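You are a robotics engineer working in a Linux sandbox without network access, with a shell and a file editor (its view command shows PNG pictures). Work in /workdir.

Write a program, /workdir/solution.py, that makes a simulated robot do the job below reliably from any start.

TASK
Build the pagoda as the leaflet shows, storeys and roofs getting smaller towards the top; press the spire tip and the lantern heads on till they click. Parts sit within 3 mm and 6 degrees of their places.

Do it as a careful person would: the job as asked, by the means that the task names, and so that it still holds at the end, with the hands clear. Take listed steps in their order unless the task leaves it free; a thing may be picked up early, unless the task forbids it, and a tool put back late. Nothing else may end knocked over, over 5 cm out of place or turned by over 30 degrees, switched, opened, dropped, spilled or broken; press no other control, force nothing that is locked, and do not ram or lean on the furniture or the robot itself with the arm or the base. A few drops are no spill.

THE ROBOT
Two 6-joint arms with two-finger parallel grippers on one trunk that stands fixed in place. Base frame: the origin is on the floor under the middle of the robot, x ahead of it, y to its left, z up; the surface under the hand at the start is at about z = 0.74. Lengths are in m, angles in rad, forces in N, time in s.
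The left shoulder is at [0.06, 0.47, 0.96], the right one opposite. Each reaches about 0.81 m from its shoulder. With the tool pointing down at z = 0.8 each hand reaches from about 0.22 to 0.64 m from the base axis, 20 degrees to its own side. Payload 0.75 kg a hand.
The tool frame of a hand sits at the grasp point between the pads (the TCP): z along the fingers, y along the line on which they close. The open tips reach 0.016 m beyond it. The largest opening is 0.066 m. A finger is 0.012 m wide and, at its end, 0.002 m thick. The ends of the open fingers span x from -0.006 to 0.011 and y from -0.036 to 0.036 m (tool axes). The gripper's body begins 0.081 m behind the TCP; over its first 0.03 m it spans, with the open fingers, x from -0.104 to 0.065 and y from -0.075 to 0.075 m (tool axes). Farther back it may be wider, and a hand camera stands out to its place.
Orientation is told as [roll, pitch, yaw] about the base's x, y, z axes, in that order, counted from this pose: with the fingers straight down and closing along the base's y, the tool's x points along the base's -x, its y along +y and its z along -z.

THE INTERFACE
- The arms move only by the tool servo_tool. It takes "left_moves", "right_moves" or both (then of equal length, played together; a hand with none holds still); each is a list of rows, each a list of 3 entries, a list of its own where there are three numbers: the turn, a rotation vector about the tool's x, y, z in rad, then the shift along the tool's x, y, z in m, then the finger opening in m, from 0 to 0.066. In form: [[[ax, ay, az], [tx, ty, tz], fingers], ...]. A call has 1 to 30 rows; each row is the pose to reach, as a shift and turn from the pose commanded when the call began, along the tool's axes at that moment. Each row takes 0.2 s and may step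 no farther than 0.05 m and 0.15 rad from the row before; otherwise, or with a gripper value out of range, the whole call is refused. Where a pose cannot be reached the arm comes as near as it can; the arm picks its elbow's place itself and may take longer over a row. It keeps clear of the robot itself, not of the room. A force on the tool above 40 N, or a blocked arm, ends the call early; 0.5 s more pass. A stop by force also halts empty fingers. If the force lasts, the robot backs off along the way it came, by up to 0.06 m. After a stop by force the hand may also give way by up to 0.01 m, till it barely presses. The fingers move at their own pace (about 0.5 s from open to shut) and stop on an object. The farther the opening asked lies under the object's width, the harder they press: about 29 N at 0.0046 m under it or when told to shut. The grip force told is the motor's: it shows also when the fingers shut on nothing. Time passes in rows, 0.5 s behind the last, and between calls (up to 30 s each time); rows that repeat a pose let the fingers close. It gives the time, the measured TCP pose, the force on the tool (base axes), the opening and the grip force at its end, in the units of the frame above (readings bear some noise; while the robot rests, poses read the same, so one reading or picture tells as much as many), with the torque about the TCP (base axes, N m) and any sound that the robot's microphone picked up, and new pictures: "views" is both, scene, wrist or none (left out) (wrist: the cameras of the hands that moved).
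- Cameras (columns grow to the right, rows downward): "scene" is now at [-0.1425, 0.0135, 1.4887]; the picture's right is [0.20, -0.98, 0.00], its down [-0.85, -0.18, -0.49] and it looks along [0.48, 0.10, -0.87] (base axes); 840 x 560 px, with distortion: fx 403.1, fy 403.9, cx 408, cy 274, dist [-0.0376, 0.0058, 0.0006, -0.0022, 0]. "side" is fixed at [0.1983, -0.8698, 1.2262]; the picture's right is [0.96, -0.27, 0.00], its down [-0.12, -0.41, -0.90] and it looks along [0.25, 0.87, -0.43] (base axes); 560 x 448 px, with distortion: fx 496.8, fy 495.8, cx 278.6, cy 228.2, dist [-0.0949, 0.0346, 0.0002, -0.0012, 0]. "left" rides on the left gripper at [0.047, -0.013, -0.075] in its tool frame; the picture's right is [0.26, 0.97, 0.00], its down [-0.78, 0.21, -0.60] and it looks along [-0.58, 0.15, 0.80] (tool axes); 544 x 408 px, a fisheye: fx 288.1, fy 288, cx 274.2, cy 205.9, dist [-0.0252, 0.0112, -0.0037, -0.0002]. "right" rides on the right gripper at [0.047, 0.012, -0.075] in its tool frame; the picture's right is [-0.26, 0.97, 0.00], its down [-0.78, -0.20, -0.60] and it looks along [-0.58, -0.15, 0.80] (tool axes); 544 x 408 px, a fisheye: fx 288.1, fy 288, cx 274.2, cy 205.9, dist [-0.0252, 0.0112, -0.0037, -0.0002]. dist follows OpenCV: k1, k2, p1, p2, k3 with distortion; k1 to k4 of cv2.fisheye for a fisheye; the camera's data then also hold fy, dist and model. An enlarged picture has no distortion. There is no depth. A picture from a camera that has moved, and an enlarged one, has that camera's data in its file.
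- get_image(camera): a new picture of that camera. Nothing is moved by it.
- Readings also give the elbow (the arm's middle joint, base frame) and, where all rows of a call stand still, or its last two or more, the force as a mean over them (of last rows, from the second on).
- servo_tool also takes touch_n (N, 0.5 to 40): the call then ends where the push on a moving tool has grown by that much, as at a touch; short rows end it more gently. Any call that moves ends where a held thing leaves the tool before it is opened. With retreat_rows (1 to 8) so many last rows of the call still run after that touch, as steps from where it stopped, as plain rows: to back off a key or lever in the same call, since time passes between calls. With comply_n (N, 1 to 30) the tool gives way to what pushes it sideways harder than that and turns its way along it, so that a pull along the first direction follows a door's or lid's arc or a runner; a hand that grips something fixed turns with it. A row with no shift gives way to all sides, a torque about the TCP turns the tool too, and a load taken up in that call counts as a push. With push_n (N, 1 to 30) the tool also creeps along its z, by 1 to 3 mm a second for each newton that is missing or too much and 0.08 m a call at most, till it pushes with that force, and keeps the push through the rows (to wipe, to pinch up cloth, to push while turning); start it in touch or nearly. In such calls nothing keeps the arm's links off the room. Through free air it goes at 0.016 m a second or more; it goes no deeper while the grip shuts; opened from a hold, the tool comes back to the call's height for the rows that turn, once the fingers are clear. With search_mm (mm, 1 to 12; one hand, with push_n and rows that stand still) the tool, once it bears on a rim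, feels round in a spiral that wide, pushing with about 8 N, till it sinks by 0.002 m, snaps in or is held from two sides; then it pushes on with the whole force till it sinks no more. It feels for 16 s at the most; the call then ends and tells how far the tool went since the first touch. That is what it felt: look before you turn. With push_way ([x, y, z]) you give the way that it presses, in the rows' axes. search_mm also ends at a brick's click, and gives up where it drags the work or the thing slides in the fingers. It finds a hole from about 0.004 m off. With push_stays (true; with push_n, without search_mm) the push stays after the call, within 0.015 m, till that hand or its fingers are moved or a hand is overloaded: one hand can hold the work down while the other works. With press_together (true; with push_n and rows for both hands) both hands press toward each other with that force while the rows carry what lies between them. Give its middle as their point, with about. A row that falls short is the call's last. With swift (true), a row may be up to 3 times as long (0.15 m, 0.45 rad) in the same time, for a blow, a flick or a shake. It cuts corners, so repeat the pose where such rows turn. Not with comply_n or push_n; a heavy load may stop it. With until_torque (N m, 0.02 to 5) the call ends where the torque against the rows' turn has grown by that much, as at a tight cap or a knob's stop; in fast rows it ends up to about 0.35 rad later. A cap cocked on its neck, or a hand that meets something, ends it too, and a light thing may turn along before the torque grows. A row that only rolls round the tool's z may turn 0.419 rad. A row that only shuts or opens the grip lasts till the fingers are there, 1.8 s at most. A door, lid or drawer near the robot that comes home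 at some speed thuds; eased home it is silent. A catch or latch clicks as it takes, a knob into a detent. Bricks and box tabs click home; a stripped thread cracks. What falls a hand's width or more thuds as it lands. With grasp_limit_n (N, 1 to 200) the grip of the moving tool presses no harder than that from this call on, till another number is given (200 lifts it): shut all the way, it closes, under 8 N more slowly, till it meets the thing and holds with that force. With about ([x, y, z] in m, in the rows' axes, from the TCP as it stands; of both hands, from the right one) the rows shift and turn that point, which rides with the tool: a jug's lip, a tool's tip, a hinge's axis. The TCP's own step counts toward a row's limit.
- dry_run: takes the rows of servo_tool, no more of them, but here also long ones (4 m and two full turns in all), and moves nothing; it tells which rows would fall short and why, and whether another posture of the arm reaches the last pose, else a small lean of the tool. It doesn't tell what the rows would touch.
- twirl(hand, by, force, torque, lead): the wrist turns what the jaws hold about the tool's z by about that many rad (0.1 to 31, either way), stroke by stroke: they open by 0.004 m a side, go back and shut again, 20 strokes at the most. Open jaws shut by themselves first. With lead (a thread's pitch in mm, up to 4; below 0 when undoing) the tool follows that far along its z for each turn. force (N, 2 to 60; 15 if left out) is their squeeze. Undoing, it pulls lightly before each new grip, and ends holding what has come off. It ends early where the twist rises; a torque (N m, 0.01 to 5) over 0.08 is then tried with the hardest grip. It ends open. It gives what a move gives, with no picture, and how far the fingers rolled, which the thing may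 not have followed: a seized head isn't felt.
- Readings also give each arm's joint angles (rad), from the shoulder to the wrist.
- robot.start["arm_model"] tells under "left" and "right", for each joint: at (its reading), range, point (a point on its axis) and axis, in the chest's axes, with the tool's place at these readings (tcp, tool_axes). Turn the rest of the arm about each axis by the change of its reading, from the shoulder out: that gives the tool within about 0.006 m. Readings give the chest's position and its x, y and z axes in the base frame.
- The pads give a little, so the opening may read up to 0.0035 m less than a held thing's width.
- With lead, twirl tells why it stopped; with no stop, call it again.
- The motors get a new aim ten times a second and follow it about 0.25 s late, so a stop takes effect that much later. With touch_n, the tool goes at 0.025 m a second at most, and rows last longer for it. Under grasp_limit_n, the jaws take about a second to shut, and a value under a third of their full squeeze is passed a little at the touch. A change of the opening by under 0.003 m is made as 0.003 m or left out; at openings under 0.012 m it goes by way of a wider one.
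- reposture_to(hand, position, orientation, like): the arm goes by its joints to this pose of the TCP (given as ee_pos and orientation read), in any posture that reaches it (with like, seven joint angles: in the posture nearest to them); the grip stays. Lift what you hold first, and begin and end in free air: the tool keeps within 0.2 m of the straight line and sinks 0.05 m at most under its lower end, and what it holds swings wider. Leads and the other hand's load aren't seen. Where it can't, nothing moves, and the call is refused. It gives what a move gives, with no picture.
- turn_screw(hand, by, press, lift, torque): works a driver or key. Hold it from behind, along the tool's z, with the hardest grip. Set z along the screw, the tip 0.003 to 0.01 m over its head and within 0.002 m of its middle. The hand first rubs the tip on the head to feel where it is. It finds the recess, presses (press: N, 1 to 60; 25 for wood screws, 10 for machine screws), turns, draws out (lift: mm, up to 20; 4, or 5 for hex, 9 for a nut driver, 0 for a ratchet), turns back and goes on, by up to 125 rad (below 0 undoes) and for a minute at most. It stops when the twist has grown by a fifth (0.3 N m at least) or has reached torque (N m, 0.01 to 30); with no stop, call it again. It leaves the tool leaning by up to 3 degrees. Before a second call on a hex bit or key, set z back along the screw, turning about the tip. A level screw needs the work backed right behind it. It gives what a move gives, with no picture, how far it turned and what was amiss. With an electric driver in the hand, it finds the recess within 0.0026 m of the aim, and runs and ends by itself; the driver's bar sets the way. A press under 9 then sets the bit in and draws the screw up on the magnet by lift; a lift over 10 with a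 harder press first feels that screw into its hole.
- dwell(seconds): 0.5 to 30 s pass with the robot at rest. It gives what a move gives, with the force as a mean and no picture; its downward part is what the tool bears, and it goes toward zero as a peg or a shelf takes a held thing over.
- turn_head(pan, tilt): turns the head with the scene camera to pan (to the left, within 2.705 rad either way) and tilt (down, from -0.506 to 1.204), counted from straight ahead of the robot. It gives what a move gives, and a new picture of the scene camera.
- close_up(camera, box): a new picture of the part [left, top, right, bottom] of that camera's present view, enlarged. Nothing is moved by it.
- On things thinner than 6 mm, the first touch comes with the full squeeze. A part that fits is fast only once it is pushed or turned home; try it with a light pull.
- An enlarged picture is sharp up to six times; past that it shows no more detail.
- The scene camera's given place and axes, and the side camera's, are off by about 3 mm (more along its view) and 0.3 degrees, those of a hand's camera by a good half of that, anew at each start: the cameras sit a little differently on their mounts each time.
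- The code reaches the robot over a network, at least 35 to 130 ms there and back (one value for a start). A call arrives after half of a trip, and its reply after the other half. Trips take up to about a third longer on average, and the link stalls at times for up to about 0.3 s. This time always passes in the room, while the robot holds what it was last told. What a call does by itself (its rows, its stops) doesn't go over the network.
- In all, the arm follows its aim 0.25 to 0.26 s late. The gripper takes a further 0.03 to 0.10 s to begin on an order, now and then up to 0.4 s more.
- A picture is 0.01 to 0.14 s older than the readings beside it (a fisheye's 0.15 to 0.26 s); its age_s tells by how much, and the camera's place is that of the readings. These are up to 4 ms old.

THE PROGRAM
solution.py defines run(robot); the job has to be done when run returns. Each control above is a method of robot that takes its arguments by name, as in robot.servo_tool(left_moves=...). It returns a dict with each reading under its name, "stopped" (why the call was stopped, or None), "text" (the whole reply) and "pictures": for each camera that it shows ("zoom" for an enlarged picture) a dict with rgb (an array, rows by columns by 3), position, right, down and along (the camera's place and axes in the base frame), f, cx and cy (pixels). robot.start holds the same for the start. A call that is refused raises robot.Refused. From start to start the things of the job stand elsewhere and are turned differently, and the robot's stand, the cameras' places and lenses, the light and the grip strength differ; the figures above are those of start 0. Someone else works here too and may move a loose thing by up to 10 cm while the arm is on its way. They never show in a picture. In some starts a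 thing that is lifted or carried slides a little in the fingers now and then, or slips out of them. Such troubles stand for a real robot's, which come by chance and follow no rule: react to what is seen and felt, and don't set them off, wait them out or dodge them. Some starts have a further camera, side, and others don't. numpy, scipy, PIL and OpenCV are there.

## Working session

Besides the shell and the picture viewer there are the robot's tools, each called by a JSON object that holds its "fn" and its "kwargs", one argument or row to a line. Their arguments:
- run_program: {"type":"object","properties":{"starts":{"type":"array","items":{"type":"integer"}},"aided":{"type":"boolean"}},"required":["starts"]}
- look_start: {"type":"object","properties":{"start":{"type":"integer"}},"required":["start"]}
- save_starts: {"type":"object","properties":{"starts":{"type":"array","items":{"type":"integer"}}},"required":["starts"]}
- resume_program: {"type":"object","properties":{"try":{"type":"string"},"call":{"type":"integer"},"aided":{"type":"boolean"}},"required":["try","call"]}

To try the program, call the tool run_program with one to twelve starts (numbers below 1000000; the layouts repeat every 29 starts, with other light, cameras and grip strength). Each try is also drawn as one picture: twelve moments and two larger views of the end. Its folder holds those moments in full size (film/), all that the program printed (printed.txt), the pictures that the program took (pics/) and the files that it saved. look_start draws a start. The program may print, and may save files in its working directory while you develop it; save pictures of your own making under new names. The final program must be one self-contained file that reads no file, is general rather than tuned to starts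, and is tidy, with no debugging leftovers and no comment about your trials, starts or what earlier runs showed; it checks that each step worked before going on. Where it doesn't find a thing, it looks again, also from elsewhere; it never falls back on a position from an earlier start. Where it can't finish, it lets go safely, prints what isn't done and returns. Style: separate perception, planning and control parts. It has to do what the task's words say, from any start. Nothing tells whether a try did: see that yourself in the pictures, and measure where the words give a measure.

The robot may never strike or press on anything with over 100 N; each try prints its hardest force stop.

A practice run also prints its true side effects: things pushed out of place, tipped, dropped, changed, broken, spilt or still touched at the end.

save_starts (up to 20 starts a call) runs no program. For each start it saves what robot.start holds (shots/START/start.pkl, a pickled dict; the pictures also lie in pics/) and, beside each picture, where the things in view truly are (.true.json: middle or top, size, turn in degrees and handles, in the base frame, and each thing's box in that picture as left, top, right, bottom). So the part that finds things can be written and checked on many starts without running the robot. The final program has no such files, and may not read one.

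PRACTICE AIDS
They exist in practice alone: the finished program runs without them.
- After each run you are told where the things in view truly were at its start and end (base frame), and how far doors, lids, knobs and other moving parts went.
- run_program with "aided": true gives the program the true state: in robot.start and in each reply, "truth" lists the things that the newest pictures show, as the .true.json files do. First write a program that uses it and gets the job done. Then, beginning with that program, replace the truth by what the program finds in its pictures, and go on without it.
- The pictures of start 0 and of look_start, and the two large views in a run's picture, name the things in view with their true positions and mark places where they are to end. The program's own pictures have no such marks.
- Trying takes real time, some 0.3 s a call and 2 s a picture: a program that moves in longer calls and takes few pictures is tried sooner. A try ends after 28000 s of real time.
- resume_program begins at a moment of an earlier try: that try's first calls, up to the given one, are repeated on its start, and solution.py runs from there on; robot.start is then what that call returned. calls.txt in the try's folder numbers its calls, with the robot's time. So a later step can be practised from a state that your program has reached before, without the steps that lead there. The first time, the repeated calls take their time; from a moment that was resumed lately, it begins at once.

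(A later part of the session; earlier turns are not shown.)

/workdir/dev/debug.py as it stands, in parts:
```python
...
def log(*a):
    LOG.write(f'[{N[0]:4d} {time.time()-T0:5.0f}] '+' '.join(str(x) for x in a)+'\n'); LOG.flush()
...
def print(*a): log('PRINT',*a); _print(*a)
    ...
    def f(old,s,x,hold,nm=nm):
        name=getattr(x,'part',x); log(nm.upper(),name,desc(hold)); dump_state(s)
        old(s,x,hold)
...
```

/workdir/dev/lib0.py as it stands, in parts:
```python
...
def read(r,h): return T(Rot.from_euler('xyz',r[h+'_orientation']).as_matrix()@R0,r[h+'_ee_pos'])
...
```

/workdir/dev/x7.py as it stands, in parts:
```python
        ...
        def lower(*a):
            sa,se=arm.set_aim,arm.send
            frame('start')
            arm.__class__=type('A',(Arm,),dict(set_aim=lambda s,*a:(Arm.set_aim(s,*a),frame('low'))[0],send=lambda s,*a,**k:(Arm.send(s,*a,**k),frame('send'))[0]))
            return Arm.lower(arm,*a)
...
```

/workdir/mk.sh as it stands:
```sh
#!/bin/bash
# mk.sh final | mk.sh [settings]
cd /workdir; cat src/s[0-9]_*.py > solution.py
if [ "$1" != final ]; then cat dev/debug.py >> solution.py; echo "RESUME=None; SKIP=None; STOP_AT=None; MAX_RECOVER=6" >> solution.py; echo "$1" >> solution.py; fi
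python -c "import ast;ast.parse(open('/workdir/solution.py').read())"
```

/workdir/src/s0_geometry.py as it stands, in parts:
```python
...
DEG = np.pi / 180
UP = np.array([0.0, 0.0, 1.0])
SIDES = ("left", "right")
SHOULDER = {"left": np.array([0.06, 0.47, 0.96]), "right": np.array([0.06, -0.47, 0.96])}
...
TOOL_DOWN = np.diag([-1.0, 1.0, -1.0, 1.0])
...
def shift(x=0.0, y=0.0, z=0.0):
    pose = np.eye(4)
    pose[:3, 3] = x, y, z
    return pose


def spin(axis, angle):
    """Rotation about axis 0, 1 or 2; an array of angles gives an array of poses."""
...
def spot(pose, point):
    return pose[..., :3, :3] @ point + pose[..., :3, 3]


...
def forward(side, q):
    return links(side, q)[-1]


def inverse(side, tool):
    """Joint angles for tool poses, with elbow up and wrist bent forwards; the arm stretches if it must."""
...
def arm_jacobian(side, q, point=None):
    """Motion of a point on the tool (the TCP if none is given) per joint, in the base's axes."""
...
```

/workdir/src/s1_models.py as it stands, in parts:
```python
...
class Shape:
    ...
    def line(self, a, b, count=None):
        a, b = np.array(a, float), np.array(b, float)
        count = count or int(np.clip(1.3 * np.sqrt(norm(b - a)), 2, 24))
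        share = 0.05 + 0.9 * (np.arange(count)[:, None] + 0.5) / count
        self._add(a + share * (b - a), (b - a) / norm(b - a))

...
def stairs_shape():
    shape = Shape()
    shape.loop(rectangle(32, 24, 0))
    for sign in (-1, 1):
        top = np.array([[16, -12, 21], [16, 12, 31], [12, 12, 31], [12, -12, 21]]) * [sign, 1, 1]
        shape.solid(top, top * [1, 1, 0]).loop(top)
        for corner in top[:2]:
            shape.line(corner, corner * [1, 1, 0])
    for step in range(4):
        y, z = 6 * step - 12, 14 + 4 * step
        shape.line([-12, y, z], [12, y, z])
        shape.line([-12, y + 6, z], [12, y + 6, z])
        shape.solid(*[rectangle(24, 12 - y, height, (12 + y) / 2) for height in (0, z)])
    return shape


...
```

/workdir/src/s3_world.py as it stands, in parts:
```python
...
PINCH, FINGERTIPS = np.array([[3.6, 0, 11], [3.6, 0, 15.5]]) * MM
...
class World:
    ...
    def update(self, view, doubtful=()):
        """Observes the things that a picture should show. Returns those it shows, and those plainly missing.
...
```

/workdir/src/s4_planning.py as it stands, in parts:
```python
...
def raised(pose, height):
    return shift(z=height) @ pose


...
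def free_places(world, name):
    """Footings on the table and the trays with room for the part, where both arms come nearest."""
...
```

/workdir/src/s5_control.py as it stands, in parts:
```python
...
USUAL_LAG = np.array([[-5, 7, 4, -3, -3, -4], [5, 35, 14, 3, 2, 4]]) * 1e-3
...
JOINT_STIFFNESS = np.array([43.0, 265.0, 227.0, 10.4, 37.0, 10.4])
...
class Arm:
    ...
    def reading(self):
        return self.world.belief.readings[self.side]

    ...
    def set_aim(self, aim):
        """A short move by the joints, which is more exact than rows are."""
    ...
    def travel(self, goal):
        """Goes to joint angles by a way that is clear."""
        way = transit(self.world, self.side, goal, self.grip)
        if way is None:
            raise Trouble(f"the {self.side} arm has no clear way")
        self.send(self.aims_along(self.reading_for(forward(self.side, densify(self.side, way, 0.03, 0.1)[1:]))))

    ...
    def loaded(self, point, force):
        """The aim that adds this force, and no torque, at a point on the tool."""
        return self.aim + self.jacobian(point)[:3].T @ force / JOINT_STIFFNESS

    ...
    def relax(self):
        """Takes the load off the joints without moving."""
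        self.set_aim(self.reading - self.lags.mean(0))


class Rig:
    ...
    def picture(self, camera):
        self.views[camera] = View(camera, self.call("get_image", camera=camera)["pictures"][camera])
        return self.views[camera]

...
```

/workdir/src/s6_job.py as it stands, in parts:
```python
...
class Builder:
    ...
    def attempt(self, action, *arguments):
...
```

View /workdir/pics/x.png

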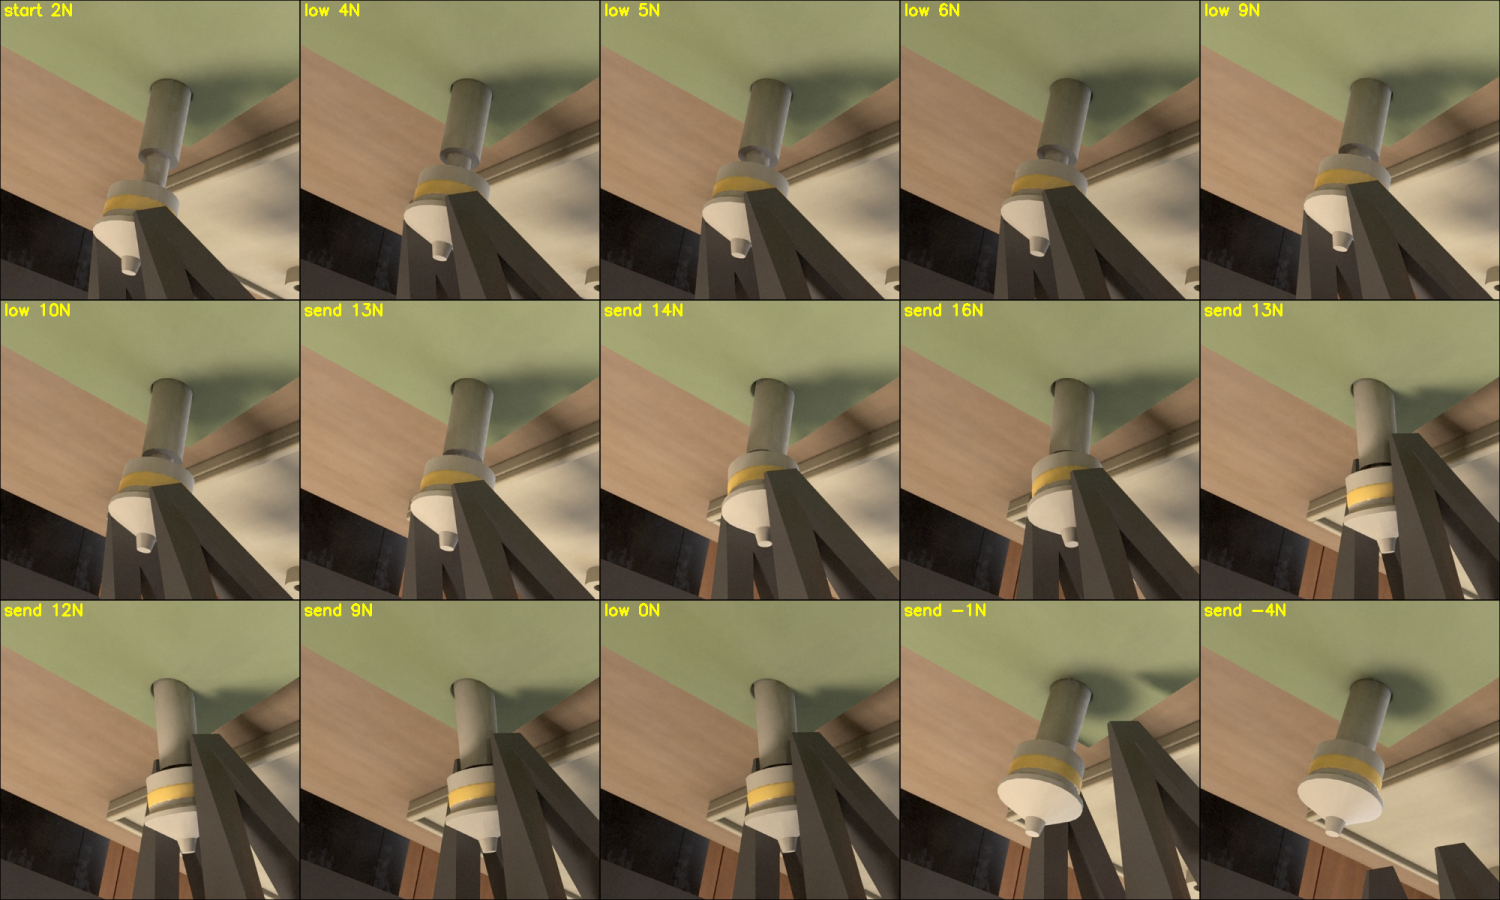

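```bash
cd /workdir && cat > dev/c13.py <<'E'
import sys,pickle; sys.path.insert(0,'/workdir/dev')
from common import *
np.set_printoptions(precision=1,suppress=True,linewidth=220,floatmode='fixed')
run,a,b=sys.argv[1],int(sys.argv[2]),int(sys.argv[3])
C=pickle.load(open(f'/workdir/runs/{run}/calls.pkl','rb'))
p0=None
for c in C:
    if a<=c['n']<=b and 'aim' in c:
        s,q=c['side'],c['q']; T=forward(s,q); p=spot(T,np.array([3.6e-3,0,.016])); J=arm_jacobian(s,q,p)[:3]
        d=c['aim']-q+USUAL_LAG.mean(0)
        R=spin(2,q[0])[:3,:3]
        if p0 is None: p0=p; q0=q; print('per 10N down',-J[2]*10/JOINT_STIFFNESS*1e3,'per 1N rad',R[:,0]@J/JOINT_STIFFNESS*1e3,'tan',R[:,1]@J/JOINT_STIFFNESS*1e3)
        print(c['n'],'pos',(p-p0)@R*1e3,'dq',(q-q0)*1e3,'defl',(d*1e3),'told %.0f'%c['F'][2])
E
python dev/c13.py 023_start24 223 231; echo; python dev/c13.py 023_start8 207 218; echo;  python dev/c13.py 023_start12 329 339; echo; python dev/c13.py 023_start5 211 222
```

```text
per 10N down [ -0.0  24.0  16.1 -52.1  20.4  -0.2] per 1N rad [-1.4 -0.6 -1.4  2.4 -5.2  0.2] tan [14.8  0.0 -0.0 12.4  1.8 -0.3]
223 pos [0.0 0.0 0.0] dq [0.0 0.0 0.0 0.0 0.0 0.0] defl [-4.7 12.5  2.0  1.3  1.4 -0.4] told 2
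224 pos [-0.4 -0.3 -2.2] dq [-0.9  2.9  2.2  4.0 -3.1 -2.5] defl [-3.8 16.5 -0.2 -2.7  4.5  2.1] told 4
225 pos [-0.7  0.0 -3.1] dq [-1.2  6.3 -2.1  5.0  2.3 -3.4] defl [-3.5 16.9 -4.9 -3.7 -0.8  3.0] told 4
226 pos [ 0.1 -0.4 -4.0] dq [-1.4  8.6 -2.5  5.5 -2.9 -2.6] defl [-3.3 17.9  5.5 -4.2 -7.2  2.2] told 6
227 pos [ 0.6 -1.4 -4.4] dq [-1.0  8.9 -2.1 -2.5 -7.8 -0.9] defl [ -3.7  23.5   9.0 -10.5   2.0   0.4] told 7
228 pos [-0.8 -3.6 -5.7] dq [ -1.9   9.3  -3.4 -18.5  -0.5  -1.6] defl [ -1.8  30.4  15.5 -11.7   2.1   1.1] told 12
229 pos [-0.7 -4.9 -6.3] dq [ -1.3   8.8  -1.1 -28.5  -5.2   1.2] defl [  0.1  38.0  17.8 -15.3  11.7  -1.7] told 13
230 pos [-3.2 -7.1 -9.9] dq [ -1.9   9.8   5.3 -43.0  -5.6  -0.1] defl [  3.9  44.0  15.9 -13.0  17.0  -0.5] told 14
231 pos [-3.0 -7.5 -9.9] dq [ -2.3   9.8   5.5 -43.5  -6.5  -1.9] defl [ 0.9 31.5 10.5 -6.0 10.6  0.8] told 11

per 10N down [  0.0  10.7   4.8  36.5 -25.8  -0.0] per 1N rad [ 1.4 -0.6 -1.8 -4.3 -5.2 -0.2] tan [ 6.6  0.0 -0.0 18.1 -0.7  0.3]
207 pos [0.0 0.0 0.0] dq [0.0 0.0 0.0 0.0 0.0 0.0] defl [ 5.5 16.1 11.6 -4.7 -1.3  1.9] told 3
208 pos [-0.4  0.1 -3.8] dq [ 1.2 10.7  0.6 -2.1 -7.7 -2.1] defl [ 4.3 15.4 11.0 -2.6 -4.1 -8.7] told 4
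209 pos [ 0.3 -0.3 -4.9] dq [  1.1  12.1   2.1  -5.5 -15.0  -6.1] defl [-9.0 23.7  9.5  0.8 -6.8 -4.8] told 8
210 pos [-0.3  0.1 -5.4] dq [ -1.4  12.7   2.6   0.6 -15.7  -9.8] defl [ -6.5  25.7  10.1   2.5 -13.0  -0.9] told 14
211 pos [-0.1  0.1 -6.9] dq [ -4.7  16.5   1.3   5.0 -19.4 -10.6] defl [ -3.2  25.0  12.6   6.6 -17.9  -0.1] told 15
212 pos [ 0.0  0.1 -7.3] dq [ -7.9  16.7   1.2   9.7 -21.9 -11.1] defl [ -0.2  28.0  13.9  10.3 -23.6   0.5] told 17
213 pos [-0.1  0.3 -7.8] dq [ -8.9  17.0   2.2  11.9 -24.5 -10.9] defl [  0.4  30.8  14.2  16.2 -28.9   0.4] told 20
214 pos [  0.1   1.6 -12.0] dq [-11.7  21.0   8.8  20.0 -46.3 -10.2] defl [  2.8  29.9   9.0  15.8 -15.2  -0.2] told 17
215 pos [  0.4   2.3 -12.5] dq [-11.9  22.2   7.8  24.2 -48.0 -10.6] defl [  1.8  32.0  11.5  16.7 -20.8   0.4] told 20
216 pos [  0.5   2.3 -12.5] dq [-12.7  21.2   8.8  24.8 -50.0 -11.6] defl [  0.8  33.1  10.8  12.0 -17.5   1.4] told 19
217 pos [  0.8   2.4 -12.6] dq [-12.5  20.7   9.4  24.7 -52.4  -9.6] defl [ -1.3  33.8  10.6   8.2 -13.9  -0.6] told 21
218 pos [  0.8   2.0 -12.4] dq [-12.8  21.3   8.1  23.7 -49.9  -9.5] defl [ -3.1  26.0  12.3   3.8 -11.2  -3.1] told 15

per 10N down [  0.0  14.9   6.9  44.4 -26.2  -0.1] per 1N rad [ 1.3 -0.6 -1.6 -3.0 -5.2 -0.2] tan [ 9.2 -0.0  0.0 19.8 -0.2  0.3]
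329 pos [0.0 0.0 0.0] dq [0.0 0.0 0.0 0.0 0.0 0.0] defl [ 6.1 14.8  9.7 -4.5 -2.0  9.4] told 1
330 pos [ 0.3  0.1 -3.0] dq [ 0.7  5.4  1.1 -1.2 -8.1  4.1] defl [ 5.5 17.6  8.5 -3.3 -1.7  8.7] told 4
331 pos [ 0.2  0.1 -4.1] dq [ 1.5  8.0  1.2 -2.9 -9.2  4.1] defl [ 4.7 20.8  8.5 -1.6 -6.7  8.7] told 7
332 pos [-0.2  0.6 -4.6] dq [ 2.5  9.3  1.3 -2.6 -8.4 10.7] defl [  3.6  23.3  10.2  10.6 -13.6   2.2] told 11
333 pos [ 0.2  2.3 -5.7] dq [  2.4  10.4   1.0   5.7 -12.6  10.0] defl [  3.5  26.7  12.5  16.5 -17.0   3.0] told 14
334 pos [ 0.5  2.9 -6.3] dq [  0.2   9.6   2.0  12.7 -17.1  11.9] defl [  4.4  32.2  13.7  21.5 -19.4   1.2] told 18
335 pos [  0.3   3.3 -10.8] dq [ -4.2  18.5   0.7  23.0 -24.3  12.1] defl [  7.0  28.0  17.4  22.3 -18.6   1.1] told 17
336 pos [  0.8   4.3 -11.1] dq [ -4.5  18.4   0.3  28.1 -26.8  12.3] defl [  5.3  32.7  20.1  27.0 -22.9   1.0] told 20
337 pos [  1.2   4.3 -11.4] dq [ -5.5  17.6   1.2  30.1 -30.4  11.7] defl [  3.6  33.6  19.5  20.3 -18.3   1.6] told 18
338 pos [  0.9   3.7 -11.4] dq [ -6.7  16.7   3.0  29.5 -31.6  12.7] defl [  1.9  34.7  18.1  16.4 -15.5   0.6] told 18
339 pos [  0.8   3.5 -11.4] dq [ -7.2  16.5   3.4  29.3 -31.7  10.6] defl [  3.9  26.8  14.5   8.4 -10.1   5.9] told 13

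per 10N down [ -0.0  23.1  14.5 -27.0   9.5  -0.1] per 1N rad [-0.7 -0.6 -1.2  0.6 -5.7 -0.2] tan [14.3  0.0 -0.0 18.9  0.4  0.3]
211 pos [0.0 0.0 0.0] dq [0.0 0.0 0.0 0.0 0.0 0.0] defl [-6.5 11.9  8.1  9.9 -2.2 -8.4] told 3
212 pos [ 0.4  0.0 -2.4] dq [-0.5  2.7  3.4  2.5 -8.3 -2.5] defl [-6.0 14.4  8.4  7.4 -2.3 -5.9] told 3
213 pos [ 1.6  0.1 -2.9] dq [ -0.8   2.5   6.4   4.1 -17.7  -3.8] defl [-5.8 17.9  7.1  5.8  2.1 -4.5] told 4
214 pos [ 2.0  0.1 -3.3] dq [ -0.5   3.3   6.3   3.4 -20.2  -5.4] defl [-6.0 19.2  7.1  6.5  4.5 -3.0] told 6
215 pos [ 0.0 -0.4 -4.0] dq [ -2.4   2.4   9.8   6.4 -14.5  -6.8] defl [-4.1 25.9  7.3 -3.1  1.4 -1.6] told 9
216 pos [-0.7 -1.1 -5.6] dq [ -2.3   2.3  15.1   3.2 -18.2  -7.1] defl [-3.9 33.0  6.4 -7.6  8.3 -1.4] told 11
217 pos [-0.6 -1.1 -5.7] dq [ -1.7   4.2  11.3   1.1 -15.2  -7.3] defl [ -3.9  37.9  14.3 -12.3   7.3  -1.3] told 14
218 pos [-1.9 -2.1 -7.2] dq [ -1.7   4.9  13.8  -4.3 -13.5  -9.2] defl [ -3.3  44.0  16.0 -13.6   7.7   0.6] told 17
219 pos [-1.9 -2.2 -7.5] dq [  0.2   6.1  11.9 -11.0 -12.3  -8.3] defl [ -4.1  49.4  21.6 -12.1   6.4  -0.5] told 18
220 pos [ -3.4  -4.8 -13.2] dq [  0.3  14.9  12.1 -24.4 -13.2  -6.7] defl [-3.0 47.2 25.0 -3.4  7.3 -2.2] told 18
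221 pos [ -3.2  -4.8 -13.3] dq [  0.2  15.8  10.6 -24.5 -12.6  -6.7] defl [-0.3 45.6 25.3  1.4  1.4 -2.4] told 18
222 pos [ -2.7  -4.8 -13.5] dq [  0.1  16.5  10.1 -24.0 -15.0  -7.0] defl [ 2.5 44.3 24.7  5.7 -1.4 -2.2] told 18
```

```bash
cd /workdir && cat > dev/c14.py <<'E'
import sys,pickle; sys.path.insert(0,'/workdir/dev')
from common import *
for run in sorted(glob.glob('/workdir/runs/023*')):
  C=pickle.load(open(run+'/calls.pkl','rb'))
  for side in SIDES:
    A=[];Y=[]
    for a,b in zip(C,C[1:]):
        if a['side']==b['side']==side and a['rows']==b['rows']==0 and 'aim' in a and 'aim' in b and b['n']==a['n']+1:
            J=arm_jacobian(side,b['q']); M=np.linalg.inv(J.T)[:3]
            A.append(M*((b['aim']-b['q'])-(a['aim']-a['q']))); Y.append(-(np.array(b['F'])-a['F']))
    if len(A)<20: continue
    A=np.vstack(A); Y=np.concatenate(Y); K=np.linalg.lstsq(A,Y,rcond=None)[0]; r=Y-A@K
    print(run[-7:],side,len(Y)//3,K.round(1),'+-',(np.sqrt(np.diag(np.linalg.inv(A.T@A)))*r.std()).round(1),'rms %.2f of %.2f'%(r.std(),Y.std()))
E
python dev/c14.py
```

```text
_start1 left 142 [  30.    64.2   86.8  213.6 -157.9   15.4] +- [10.8  2.6  3.9 70.4  9.8  8.9] rms 2.57 of 4.25
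_start1 right 153 [  15.5   54.8   67.1   19.2 -168.7   33.7] +- [14.2  2.4  3.4 31.1  8.  14.3] rms 3.18 of 5.32
start12 left 344 [ 18.7  75.7  87.4 -62.3 -57.9  12.8] +- [ 5.9  1.7  2.  21.   6.6  5.1] rms 2.19 of 4.44
start12 right 32 [  43.8   88.3   66.9 -346.5  -30.2   29. ] +- [ 32.5   6.2   5.1 221.7  19.2  21. ] rms 2.23 of 5.25
start24 left 92 [ 32.8  67.   76.1   1.6 -61.7   4.3] +- [12.7  3.6  3.5 39.7 15.2 12.1] rms 2.23 of 4.38
start24 right 28 [  41.    68.2   96.5   15.9 -111.1   22.9] +- [28.3  5.3  8.9 75.3 17.3 23.1] rms 2.07 of 3.80
_start3 left 144 [  27.6   81.8   89.5 -127.6  -82.8   -5.3] +- [ 9.7  2.6  2.8 98.5  8.5 12.6] rms 2.07 of 4.36
_start3 right 72 [  39.7   65.5   83.9  -62.7 -130.5   23. ] +- [21.1  3.6  5.3 58.1 13.8 19.8] rms 2.57 of 4.52
_start5 left 174 [  19.4   72.2   91.5  -19.8 -118.    17.1] +- [14.5  2.6  3.5 82.1 10.8 11.1] rms 2.31 of 3.80
_start5 right 71 [  34.3   66.7   88.4  -15.3 -148.    27. ] +- [20.9  3.4  3.6 50.9 14.1 15.1] rms 2.54 of 5.48
_start8 left 63 [ 28.3  80.7  73.7 -27.9 -31.5  17.8] +- [12.4  3.6  3.5 49.9 10.6 10.4] rms 2.03 of 5.32
```

```bash
cd /workdir && cat > dev/x8.py <<'E'
def SETUP(b):
    w=b.world; side='left'; arm=b.arms[side]; R=[]
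    def rec(tag):
        r=b.rig.reply; R.append(dict(tag=tag,aim=arm.aim.copy(),q=arm.reading.copy(),F=np.array(r[side+'_ft_force']),M=np.array(r[side+'_moment']),tool=arm.tool))
    def build():
        P=[f for f in free_places(w,'storey 1') if f[1,3]>.05 and f[0,3]<.4]; log([f[:3,3] for f in P]); P=P[0]
        head=np.arctan2(*(P[:2,3]-SHOULDER[side][:2])[::-1])
        for k,(yaw,lean) in enumerate(((0,0),(90,30),(0,-30))):
            T=P@spin(2,head+yaw*DEG)@spin(1,lean*DEG)@TOOL_DOWN@shift(*-FINGERTIPS)
            arm.grip=.004; arm.travel(inverse(side,raised(T,.03))); w.update(b.rig.picture(side)); arm.line(raised(T,.012)); rec(f'{k} free')
            a0=arm.aim.copy()
            for j in range(6):
                for d in (-.008,0) if j in(1,2) else (.02,-.02,0):
                    arm.set_aim(a0+d*np.eye(6)[j]); rec(f'{k} free {j}')
            arm.lower(raised(T,-.008),FINGERTIPS,7); rec(f'{k} touch')
            for i in range(7):
                arm.set_aim(arm.loaded(FINGERTIPS,-3*UP)); rec(f'{k} ramp')
            a0=arm.aim.copy()
            for j,d in enumerate((.04,.01,.01,.06,.03,.06)):
                for s in (1,0,-1,0):
                    arm.set_aim(a0+s*d*np.eye(6)[j]); rec(f'{k} joint {j}')
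            arm.relax(); rec(f'{k} relax'); arm.line(raised(T,.03))
        pickle.dump(R,open('rec.pkl','wb'))
    b.build=build; b.finish=lambda:0
E
./mk.sh "RESUME='/workdir/runs/023_start24/state208.pkl'
$(cat dev/x8.py)"
```

```text
(no output)
```

{"fn": "resume_program", "kwargs": {
  "try": "023_start24",
  "call": 208,
  "aided": true
}}

```text
start 24: the program ran to its end; ended at 352 s after 6 calls; force stops 0; side effects: pagoda head1 is still touched; picture: runs/025_start24/film.png
truly, at the start (base frame, m): pagoda base middle [0.405, 0.164, 0.76], turned -83.0 degrees; stone stairs middle [0.28, 0.0, 0.761], turned -90.0 degrees; first storey middle [0.5, -0.17, 0.758], turned -90.0 degrees; first roof middle [0.516, 0.334, 0.762], turned -176.0 degrees; second storey middle [0.425, 0.0, 0.758], turned -90.0 degrees; second roof middle [0.379, 0.358, 0.762], turned -92.0 degrees; third storey middle [0.425, -0.085, 0.758], turned -90.0 degrees; third roof middle [0.558, 0.5, 0.762], turned 9.0 degrees; fourth storey middle [0.491, -0.018, 0.758], turned 56.0 degrees; fourth roof middle [0.308, 0.51, 0.762], turned -92.0 degrees; fifth storey middle [0.599, -0.12, 0.752], turned -4.0 degrees; fifth roof middle [0.416, 0.592, 0.759], turned -119.0 degrees; spire middle [0.425, -0.175, 0.777], turned -90.0 degrees; spire ring middle [0.398, -0.258, 0.746], turned 136.0 degrees; spire ring middle [0.35, -0.055, 0.752], turned -90.0 degrees; spire ring middle [0.364, -0.106, 0.752], turned -5.0 degrees
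truly, at the end (base frame, m): pagoda base middle [0.405, 0.164, 0.76], turned -83.0 degrees; stone stairs middle [0.376, 0.16, 0.761], turned -83.0 degrees; first storey middle [0.5, -0.17, 0.758], turned -90.0 degrees; first roof middle [0.516, 0.334, 0.762], turned -176.0 degrees; second storey middle [0.425, 0.0, 0.758], turned -90.0 degrees; second roof middle [0.379, 0.358, 0.762], turned -92.0 degrees; third storey middle [0.425, -0.085, 0.758], turned -90.0 degrees; third roof middle [0.558, 0.5, 0.762], turned 9.0 degrees; fourth storey middle [0.491, -0.018, 0.758], turned 56.0 degrees; fourth roof middle [0.308, 0.51, 0.762], turned -92.0 degrees; fifth storey middle [0.599, -0.12, 0.752], turned -4.0 degrees; fifth roof middle [0.416, 0.592, 0.759], turned -119.0 degrees; spire middle [0.425, -0.175, 0.777], turned -90.0 degrees; spire ring middle [0.398, -0.258, 0.746], turned 136.0 degrees; spire ring middle [0.35, -0.055, 0.752], turned -90.0 degrees; spire ring middle [0.364, -0.106, 0.752], turned -5.0 degrees
", line 1990, in _
    try: old(s,*a,**k)
         ~~~^^^^^^^^^^
  File "solution.py", line 1462, in set_aim
    reply = self.rig.call("reposture_to", hand=self.side, position=pose[:3, 3].tolist(),
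                          orientation=Rotation.from_matrix(pose[:3, :3]).as_euler("xyz").tolist(),
                          like=self.rig.joint_angles[self.side])
  File "solution.py", line 1969, in <lambda>
    old=getattr(cls,name); setattr(cls,name,lambda self,*a,**k:f(old,self,*a,**k))
                                                               ~^^^^^^^^^^^^^^^^^
  File "solution.py", line 1975, in _
    N[0]+=1; t=time.time(); r=old(s,control,**k)
                              ~~~^^^^^^^^^^^^^^^
  File "solution.py", line 1598, in call
    raise Trouble(f"{control} was refused: {refusal}") from refusal
<run_path>.Trouble: reposture_to was refused: it found no way there; nothing moved

calls 214 looks 1 real 17s cpu 1s
```

```bash
cd /workdir && cut -c1-300 runs/025_start24/log.txt | head -5; cat runs/025_start24/calls.txt | tail -7; python - <<'E'
import pickle,numpy as np
np.set_printoptions(precision=3,suppress=True)
for c in pickle.load(open('/workdir/runs/025_start24/calls.pkl','rb')): print(c['n'],c['rows'],c['q'],c.get('aim'),c['w'])
E
grep -v "look[0-9]* " runs/023_start24/log.txt | sed -n '91,120p' | cut -c1-260
```

```text
[ 208     2] [array([0.28, 0.09, 0.74])]
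[ 211    13]   look1 left f288 0.3s x1: base 0.79/90/0.8/s0, stairs 0.87/83/0.5/s3, storey 3 0.80/83/0.8/s0, storey 1 0.76/42/0.3/s0  
[ 214    17] PRINT ", line 1990, in _
    try: old(s,*a,**k)
         ~~~^^^^^^^^^^
207 336.6 s servo_tool
208 338.8 s servo_tool
209 344.5 s servo_tool
210 348.9 s servo_tool
211 349.1 s get_image
212 351.2 s servo_tool
213 352.1 s reposture_to
209 24 [-0.041  0.226  1.666 -0.051  1.262  0.071] None 0.0036
210 19 [-1.042  0.553  1.721 -0.042  0.881  0.062] [-1.043  0.554  1.71  -0.043  0.881  0.061] 0.0036
212 6 [-1.039  0.591  1.723 -0.047  0.829  0.061] [-1.033  0.591  1.703 -0.051  0.833  0.061] 0.0036
213 0 [-1.014  0.599  1.719 -0.054  0.833  0.064] [-1.013  0.591  1.703 -0.051  0.833  0.061] 0.0036
[ 435   962] SURVEY missing [] 1s
[ 435   973] PUT_DOWN post 2 left [323.  -4. 765.] lean0 o23 q[-1.06  0.91  1.12 -0.    1.11  1.29]
[ 437   989] PRINT Trouble: the post 2 isn't where it was.
[ 437   989] RECOVER
[ 446   999] SURVEY missing [] 1s
[ 446  1000] PICK storey 1 right [ 502. -171.  768.] lean0 o66 q[ 0.6   0.87  1.18 -0.01  1.08  0.61]
[ 455  1022]   approach up [-0.9 -1.2 -4.3] [-0.2 0.2 -0.3] n 4 tilt [-0.1 0.1 0.1]
[ 459  1026]   grasp w-1.0 [1.3 -1.0 0.3 0.2 0.3 0.4]
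[ 460  1029] PUT_DOWN storey 1 right [285.  -4. 768.] lean0 o66 q[ 1.12  0.82  1.28 -0.    1.04 -0.45]
[ 461  1035] REPLY None ['right hand out of reach, approached as far as the arm can: row 19 (row 19: the arm would meet the other arm; short by 0.005 m and 0.017 rad)']
[ 461  1035] PRINT Trouble: the right arm was stopped: out of reach.
[ 461  1035] RECOVER
[ 462  1036] REPLY stopped (left hand): the arm was blocked (hand on the other arm); the commanded pose is now the measured one ['stops so far: 1', 'stopped (left hand): the arm was blocked (hand on the other arm); the commanded pose is now the measured one']
[ 462  1036] PRINT Trouble: the left arm was stopped: stopped (left hand): the arm was blocked (hand on the other arm); the commanded pose is now the measured one.
[ 462  1037] PUT_DOWN storey 1 right [285.  -4. 768.] lean0 o66 q[ 1.12  0.82  1.28 -0.    1.04 -0.45]
[ 463  1039] REPLY None ['right hand out of reach, approached as far as the arm can: row 1 (row 1: the arm would meet the other arm; short by 0.003 m and 0.017 rad)', 'stops so far: 1']
[ 463  1039] PRINT Trouble: the right arm was stopped: out of reach.
[ 463  1039] RECOVER
[ 464  1039] PRINT Trouble: reposture_to was refused: it found no way there; nothing moved.
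[ 464  1039] PUT_DOWN storey 1 right [285.  -4. 768.] lean0 o66 q[ 1.12  0.82  1.28 -0.    1.04 -0.45]
[ 465  1041] REPLY None ['right hand out of reach, approached as far as the arm can: row 1 (row 1: the arm would meet the other arm; short by 0.005 m and 0.017 rad)', 'stops so far: 1']
[ 465  1041] PRINT Trouble: the right arm was stopped: out of reach.
[ 465  1041] RECOVER
[ 466  1041] PRINT Trouble: reposture_to was refused: it found no way there; nothing moved.
[ 466  1042] PUT_DOWN storey 1 right [285.  -4. 768.] lean0 o66 q[ 1.12  0.82  1.28 -0.    1.04 -0.45]
[ 467  1044] REPLY None ['right hand out of reach, approached as far as the arm can: row 1 (row 1: the arm would meet the other arm; short by 0.004 m and 0.017 rad)', 'stops so far: 1']
[ 467  1044] PRINT Trouble: the right arm was stopped: out of reach.
[ 467  1044] RECOVER
[ 468  1044] PRINT Trouble: reposture_to was refused: it found no way there; nothing moved.
[ 468  1045] PUT_DOWN storey 1 right [285.  -4. 768.] lean0 o66 q[ 1.12  0.82  1.28 -0.    1.04 -0.45]
```

```bash
cd /workdir && sed -i "s/^    def build():/    def build():\n        b.arms['right'].travel(PARKED['right'])/" dev/x8.py && ./mk.sh "RESUME='/workdir/runs/023_start24/state208.pkl'
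$(cat dev/x8.py)"
```

```text
(no output)
```

{"fn": "resume_program", "kwargs": {
  "try": "023_start24",
  "call": 208,
  "aided": true
}}

```text
start 24: the program ran to its end; ended at 399 s after 51 calls; force stops 1, the hardest at 45 N; side effects: pagoda head1 is still touched; picture: runs/026_start24/film.png
truly, at the start (base frame, m): pagoda base middle [0.405, 0.164, 0.76], turned -83.0 degrees; stone stairs middle [0.28, 0.0, 0.761], turned -90.0 degrees; first storey middle [0.5, -0.17, 0.758], turned -90.0 degrees; first roof middle [0.516, 0.334, 0.762], turned -176.0 degrees; second storey middle [0.425, 0.0, 0.758], turned -90.0 degrees; second roof middle [0.379, 0.358, 0.762], turned -92.0 degrees; third storey middle [0.425, -0.085, 0.758], turned -90.0 degrees; third roof middle [0.558, 0.5, 0.762], turned 9.0 degrees; fourth storey middle [0.491, -0.018, 0.758], turned 56.0 degrees; fourth roof middle [0.308, 0.51, 0.762], turned -92.0 degrees; fifth storey middle [0.599, -0.12, 0.752], turned -4.0 degrees; fifth roof middle [0.416, 0.592, 0.759], turned -119.0 degrees; spire middle [0.425, -0.175, 0.777], turned -90.0 degrees; spire ring middle [0.398, -0.258, 0.746], turned 136.0 degrees; spire ring middle [0.35, -0.055, 0.752], turned -90.0 degrees; spire ring middle [0.364, -0.106, 0.752], turned -5.0 degrees
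truly, at the end (base frame, m): pagoda base middle [0.405, 0.164, 0.76], turned -83.0 degrees; stone stairs middle [0.376, 0.16, 0.761], turned -83.0 degrees; first storey middle [0.5, -0.17, 0.758], turned -90.0 degrees; first roof middle [0.516, 0.334, 0.762], turned -176.0 degrees; second storey middle [0.425, 0.0, 0.758], turned -90.0 degrees; second roof middle [0.379, 0.358, 0.762], turned -92.0 degrees; third storey middle [0.425, -0.085, 0.758], turned -90.0 degrees; third roof middle [0.558, 0.5, 0.762], turned 9.0 degrees; fourth storey middle [0.491, -0.018, 0.758], turned 56.0 degrees; fourth roof middle [0.308, 0.51, 0.762], turned -92.0 degrees; fifth storey middle [0.599, -0.12, 0.752], turned -4.0 degrees; fifth roof middle [0.416, 0.592, 0.759], turned -119.0 degrees; spire middle [0.425, -0.175, 0.777], turned -90.0 degrees; spire ring middle [0.398, -0.258, 0.746], turned 136.0 degrees; spire ring middle [0.35, -0.055, 0.752], turned -90.0 degrees; spire ring middle [0.364, -0.106, 0.752], turned -5.0 degrees
 File "solution.py", line 2086, in run
    b.build(); b.finish()
    ~~~~~~~^^
  File "solution.py", line 2112, in build
    arm.set_aim(a0+s*d*np.eye(6)[j]); rec(f'{k} joint {j}')
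    ~~~~~~~~~~~^^^^^^^^^^^^^^^^^^^^^
  File "solution.py", line 1969, in <lambda>
    old=getattr(cls,name); setattr(cls,name,lambda self,*a,**k:f(old,self,*a,**k))
                                                               ~^^^^^^^^^^^^^^^^^
  File "solution.py", line 1990, in _
    try: old(s,*a,**k)
         ~~~^^^^^^^^^^
  File "solution.py", line 1466, in set_aim
    self.heed(reply)
    ~~~~~~~~~^^^^^^^
  File "solution.py", line 1474, in heed
    raise Trouble(f"the {self.side} arm was stopped: {reason}")
<run_path>.Trouble: the left arm was stopped: stopped (left hand): the force on the tool passed its limit at 45 N (the readings are from after the stop); the commanded pose is now the measured one

calls 259 looks 1 real 82s cpu 1s
```

```bash
cd /workdir && python - <<'E'
s=open('dev/x8.py').read()
s=s.replace("tool=arm.tool))","tool=arm.tool)); pickle.dump(R,open('rec.pkl','wb'))").replace("range(7)","range(4)").replace("(.04,.01,.01,.06,.03,.06)","(.03,.008,.006,.04,.015,.04)")
s=s.replace("arm.set_aim(a0+s*d*np.eye(6)[j]); rec","b.attempt(arm.set_aim,a0+s*d*np.eye(6)[j]); rec")
open('dev/x8.py','w').write(s)
E
./mk.sh "RESUME='/workdir/runs/023_start24/state208.pkl'
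$(cat dev/x8.py)"
```

```text
(no output)
```

{"fn": "resume_program", "kwargs": {
  "try": "023_start24",
  "call": 208,
  "aided": true
}}

```text
start 24: the program ran to its end; ended at 462 s after 111 calls; force stops 0; side effects: pagoda head1 is still touched; picture: runs/027_start24/film.png
truly, at the start (base frame, m): pagoda base middle [0.405, 0.164, 0.76], turned -83.0 degrees; stone stairs middle [0.28, 0.0, 0.761], turned -90.0 degrees; first storey middle [0.5, -0.17, 0.758], turned -90.0 degrees; first roof middle [0.516, 0.334, 0.762], turned -176.0 degrees; second storey middle [0.425, 0.0, 0.758], turned -90.0 degrees; second roof middle [0.379, 0.358, 0.762], turned -92.0 degrees; third storey middle [0.425, -0.085, 0.758], turned -90.0 degrees; third roof middle [0.558, 0.5, 0.762], turned 9.0 degrees; fourth storey middle [0.491, -0.018, 0.758], turned 56.0 degrees; fourth roof middle [0.308, 0.51, 0.762], turned -92.0 degrees; fifth storey middle [0.599, -0.12, 0.752], turned -4.0 degrees; fifth roof middle [0.416, 0.592, 0.759], turned -119.0 degrees; spire middle [0.425, -0.175, 0.777], turned -90.0 degrees; spire ring middle [0.398, -0.258, 0.746], turned 136.0 degrees; spire ring middle [0.35, -0.055, 0.752], turned -90.0 degrees; spire ring middle [0.364, -0.106, 0.752], turned -5.0 degrees
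truly, at the end (base frame, m): pagoda base middle [0.405, 0.164, 0.76], turned -83.0 degrees; stone stairs middle [0.376, 0.16, 0.761], turned -83.0 degrees; first storey middle [0.5, -0.17, 0.758], turned -90.0 degrees; first roof middle [0.516, 0.334, 0.762], turned -176.0 degrees; second storey middle [0.425, 0.0, 0.758], turned -90.0 degrees; second roof middle [0.379, 0.358, 0.762], turned -92.0 degrees; third storey middle [0.425, -0.085, 0.758], turned -90.0 degrees; third roof middle [0.558, 0.5, 0.762], turned 9.0 degrees; fourth storey middle [0.491, -0.018, 0.758], turned 56.0 degrees; fourth roof middle [0.308, 0.51, 0.762], turned -92.0 degrees; fifth storey middle [0.599, -0.12, 0.752], turned -4.0 degrees; fifth roof middle [0.416, 0.592, 0.759], turned -119.0 degrees; spire middle [0.425, -0.175, 0.777], turned -90.0 degrees; spire ring middle [0.398, -0.258, 0.746], turned 136.0 degrees; spire ring middle [0.35, -0.055, 0.752], turned -90.0 degrees; spire ring middle [0.364, -0.106, 0.752], turned -5.0 degrees
ig.picture(side)); arm.line(raised(T,.012)); rec(f'{k} free')
                                                                                           ~~~~~~~~^^^^^^^^^^^^^^^^
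  File "solution.py", line 1503, in line
    self.send(self.aims_along(self.reading_for(np.array(poses[1:]))))
    ~~~~~~~~~^^^^^^^^^^^^^^^^^^^^^^^^^^^^^^^^^^^^^^^^^^^^^^^^^^^^^^^^
  File "solution.py", line 1969, in <lambda>
    old=getattr(cls,name); setattr(cls,name,lambda self,*a,**k:f(old,self,*a,**k))
                                                               ~^^^^^^^^^^^^^^^^^
  File "solution.py", line 1986, in _
    try: old(s,*a,**k)
         ~~~^^^^^^^^^^
  File "solution.py", line 1457, in send
    self.heed(reply)
    ~~~~~~~~~^^^^^^^
  File "solution.py", line 1474, in heed
    raise Trouble(f"the {self.side} arm was stopped: {reason}")
<run_path>.Trouble: the left arm was stopped: out of reach

calls 319 looks 3 real 181s cpu 2s
```

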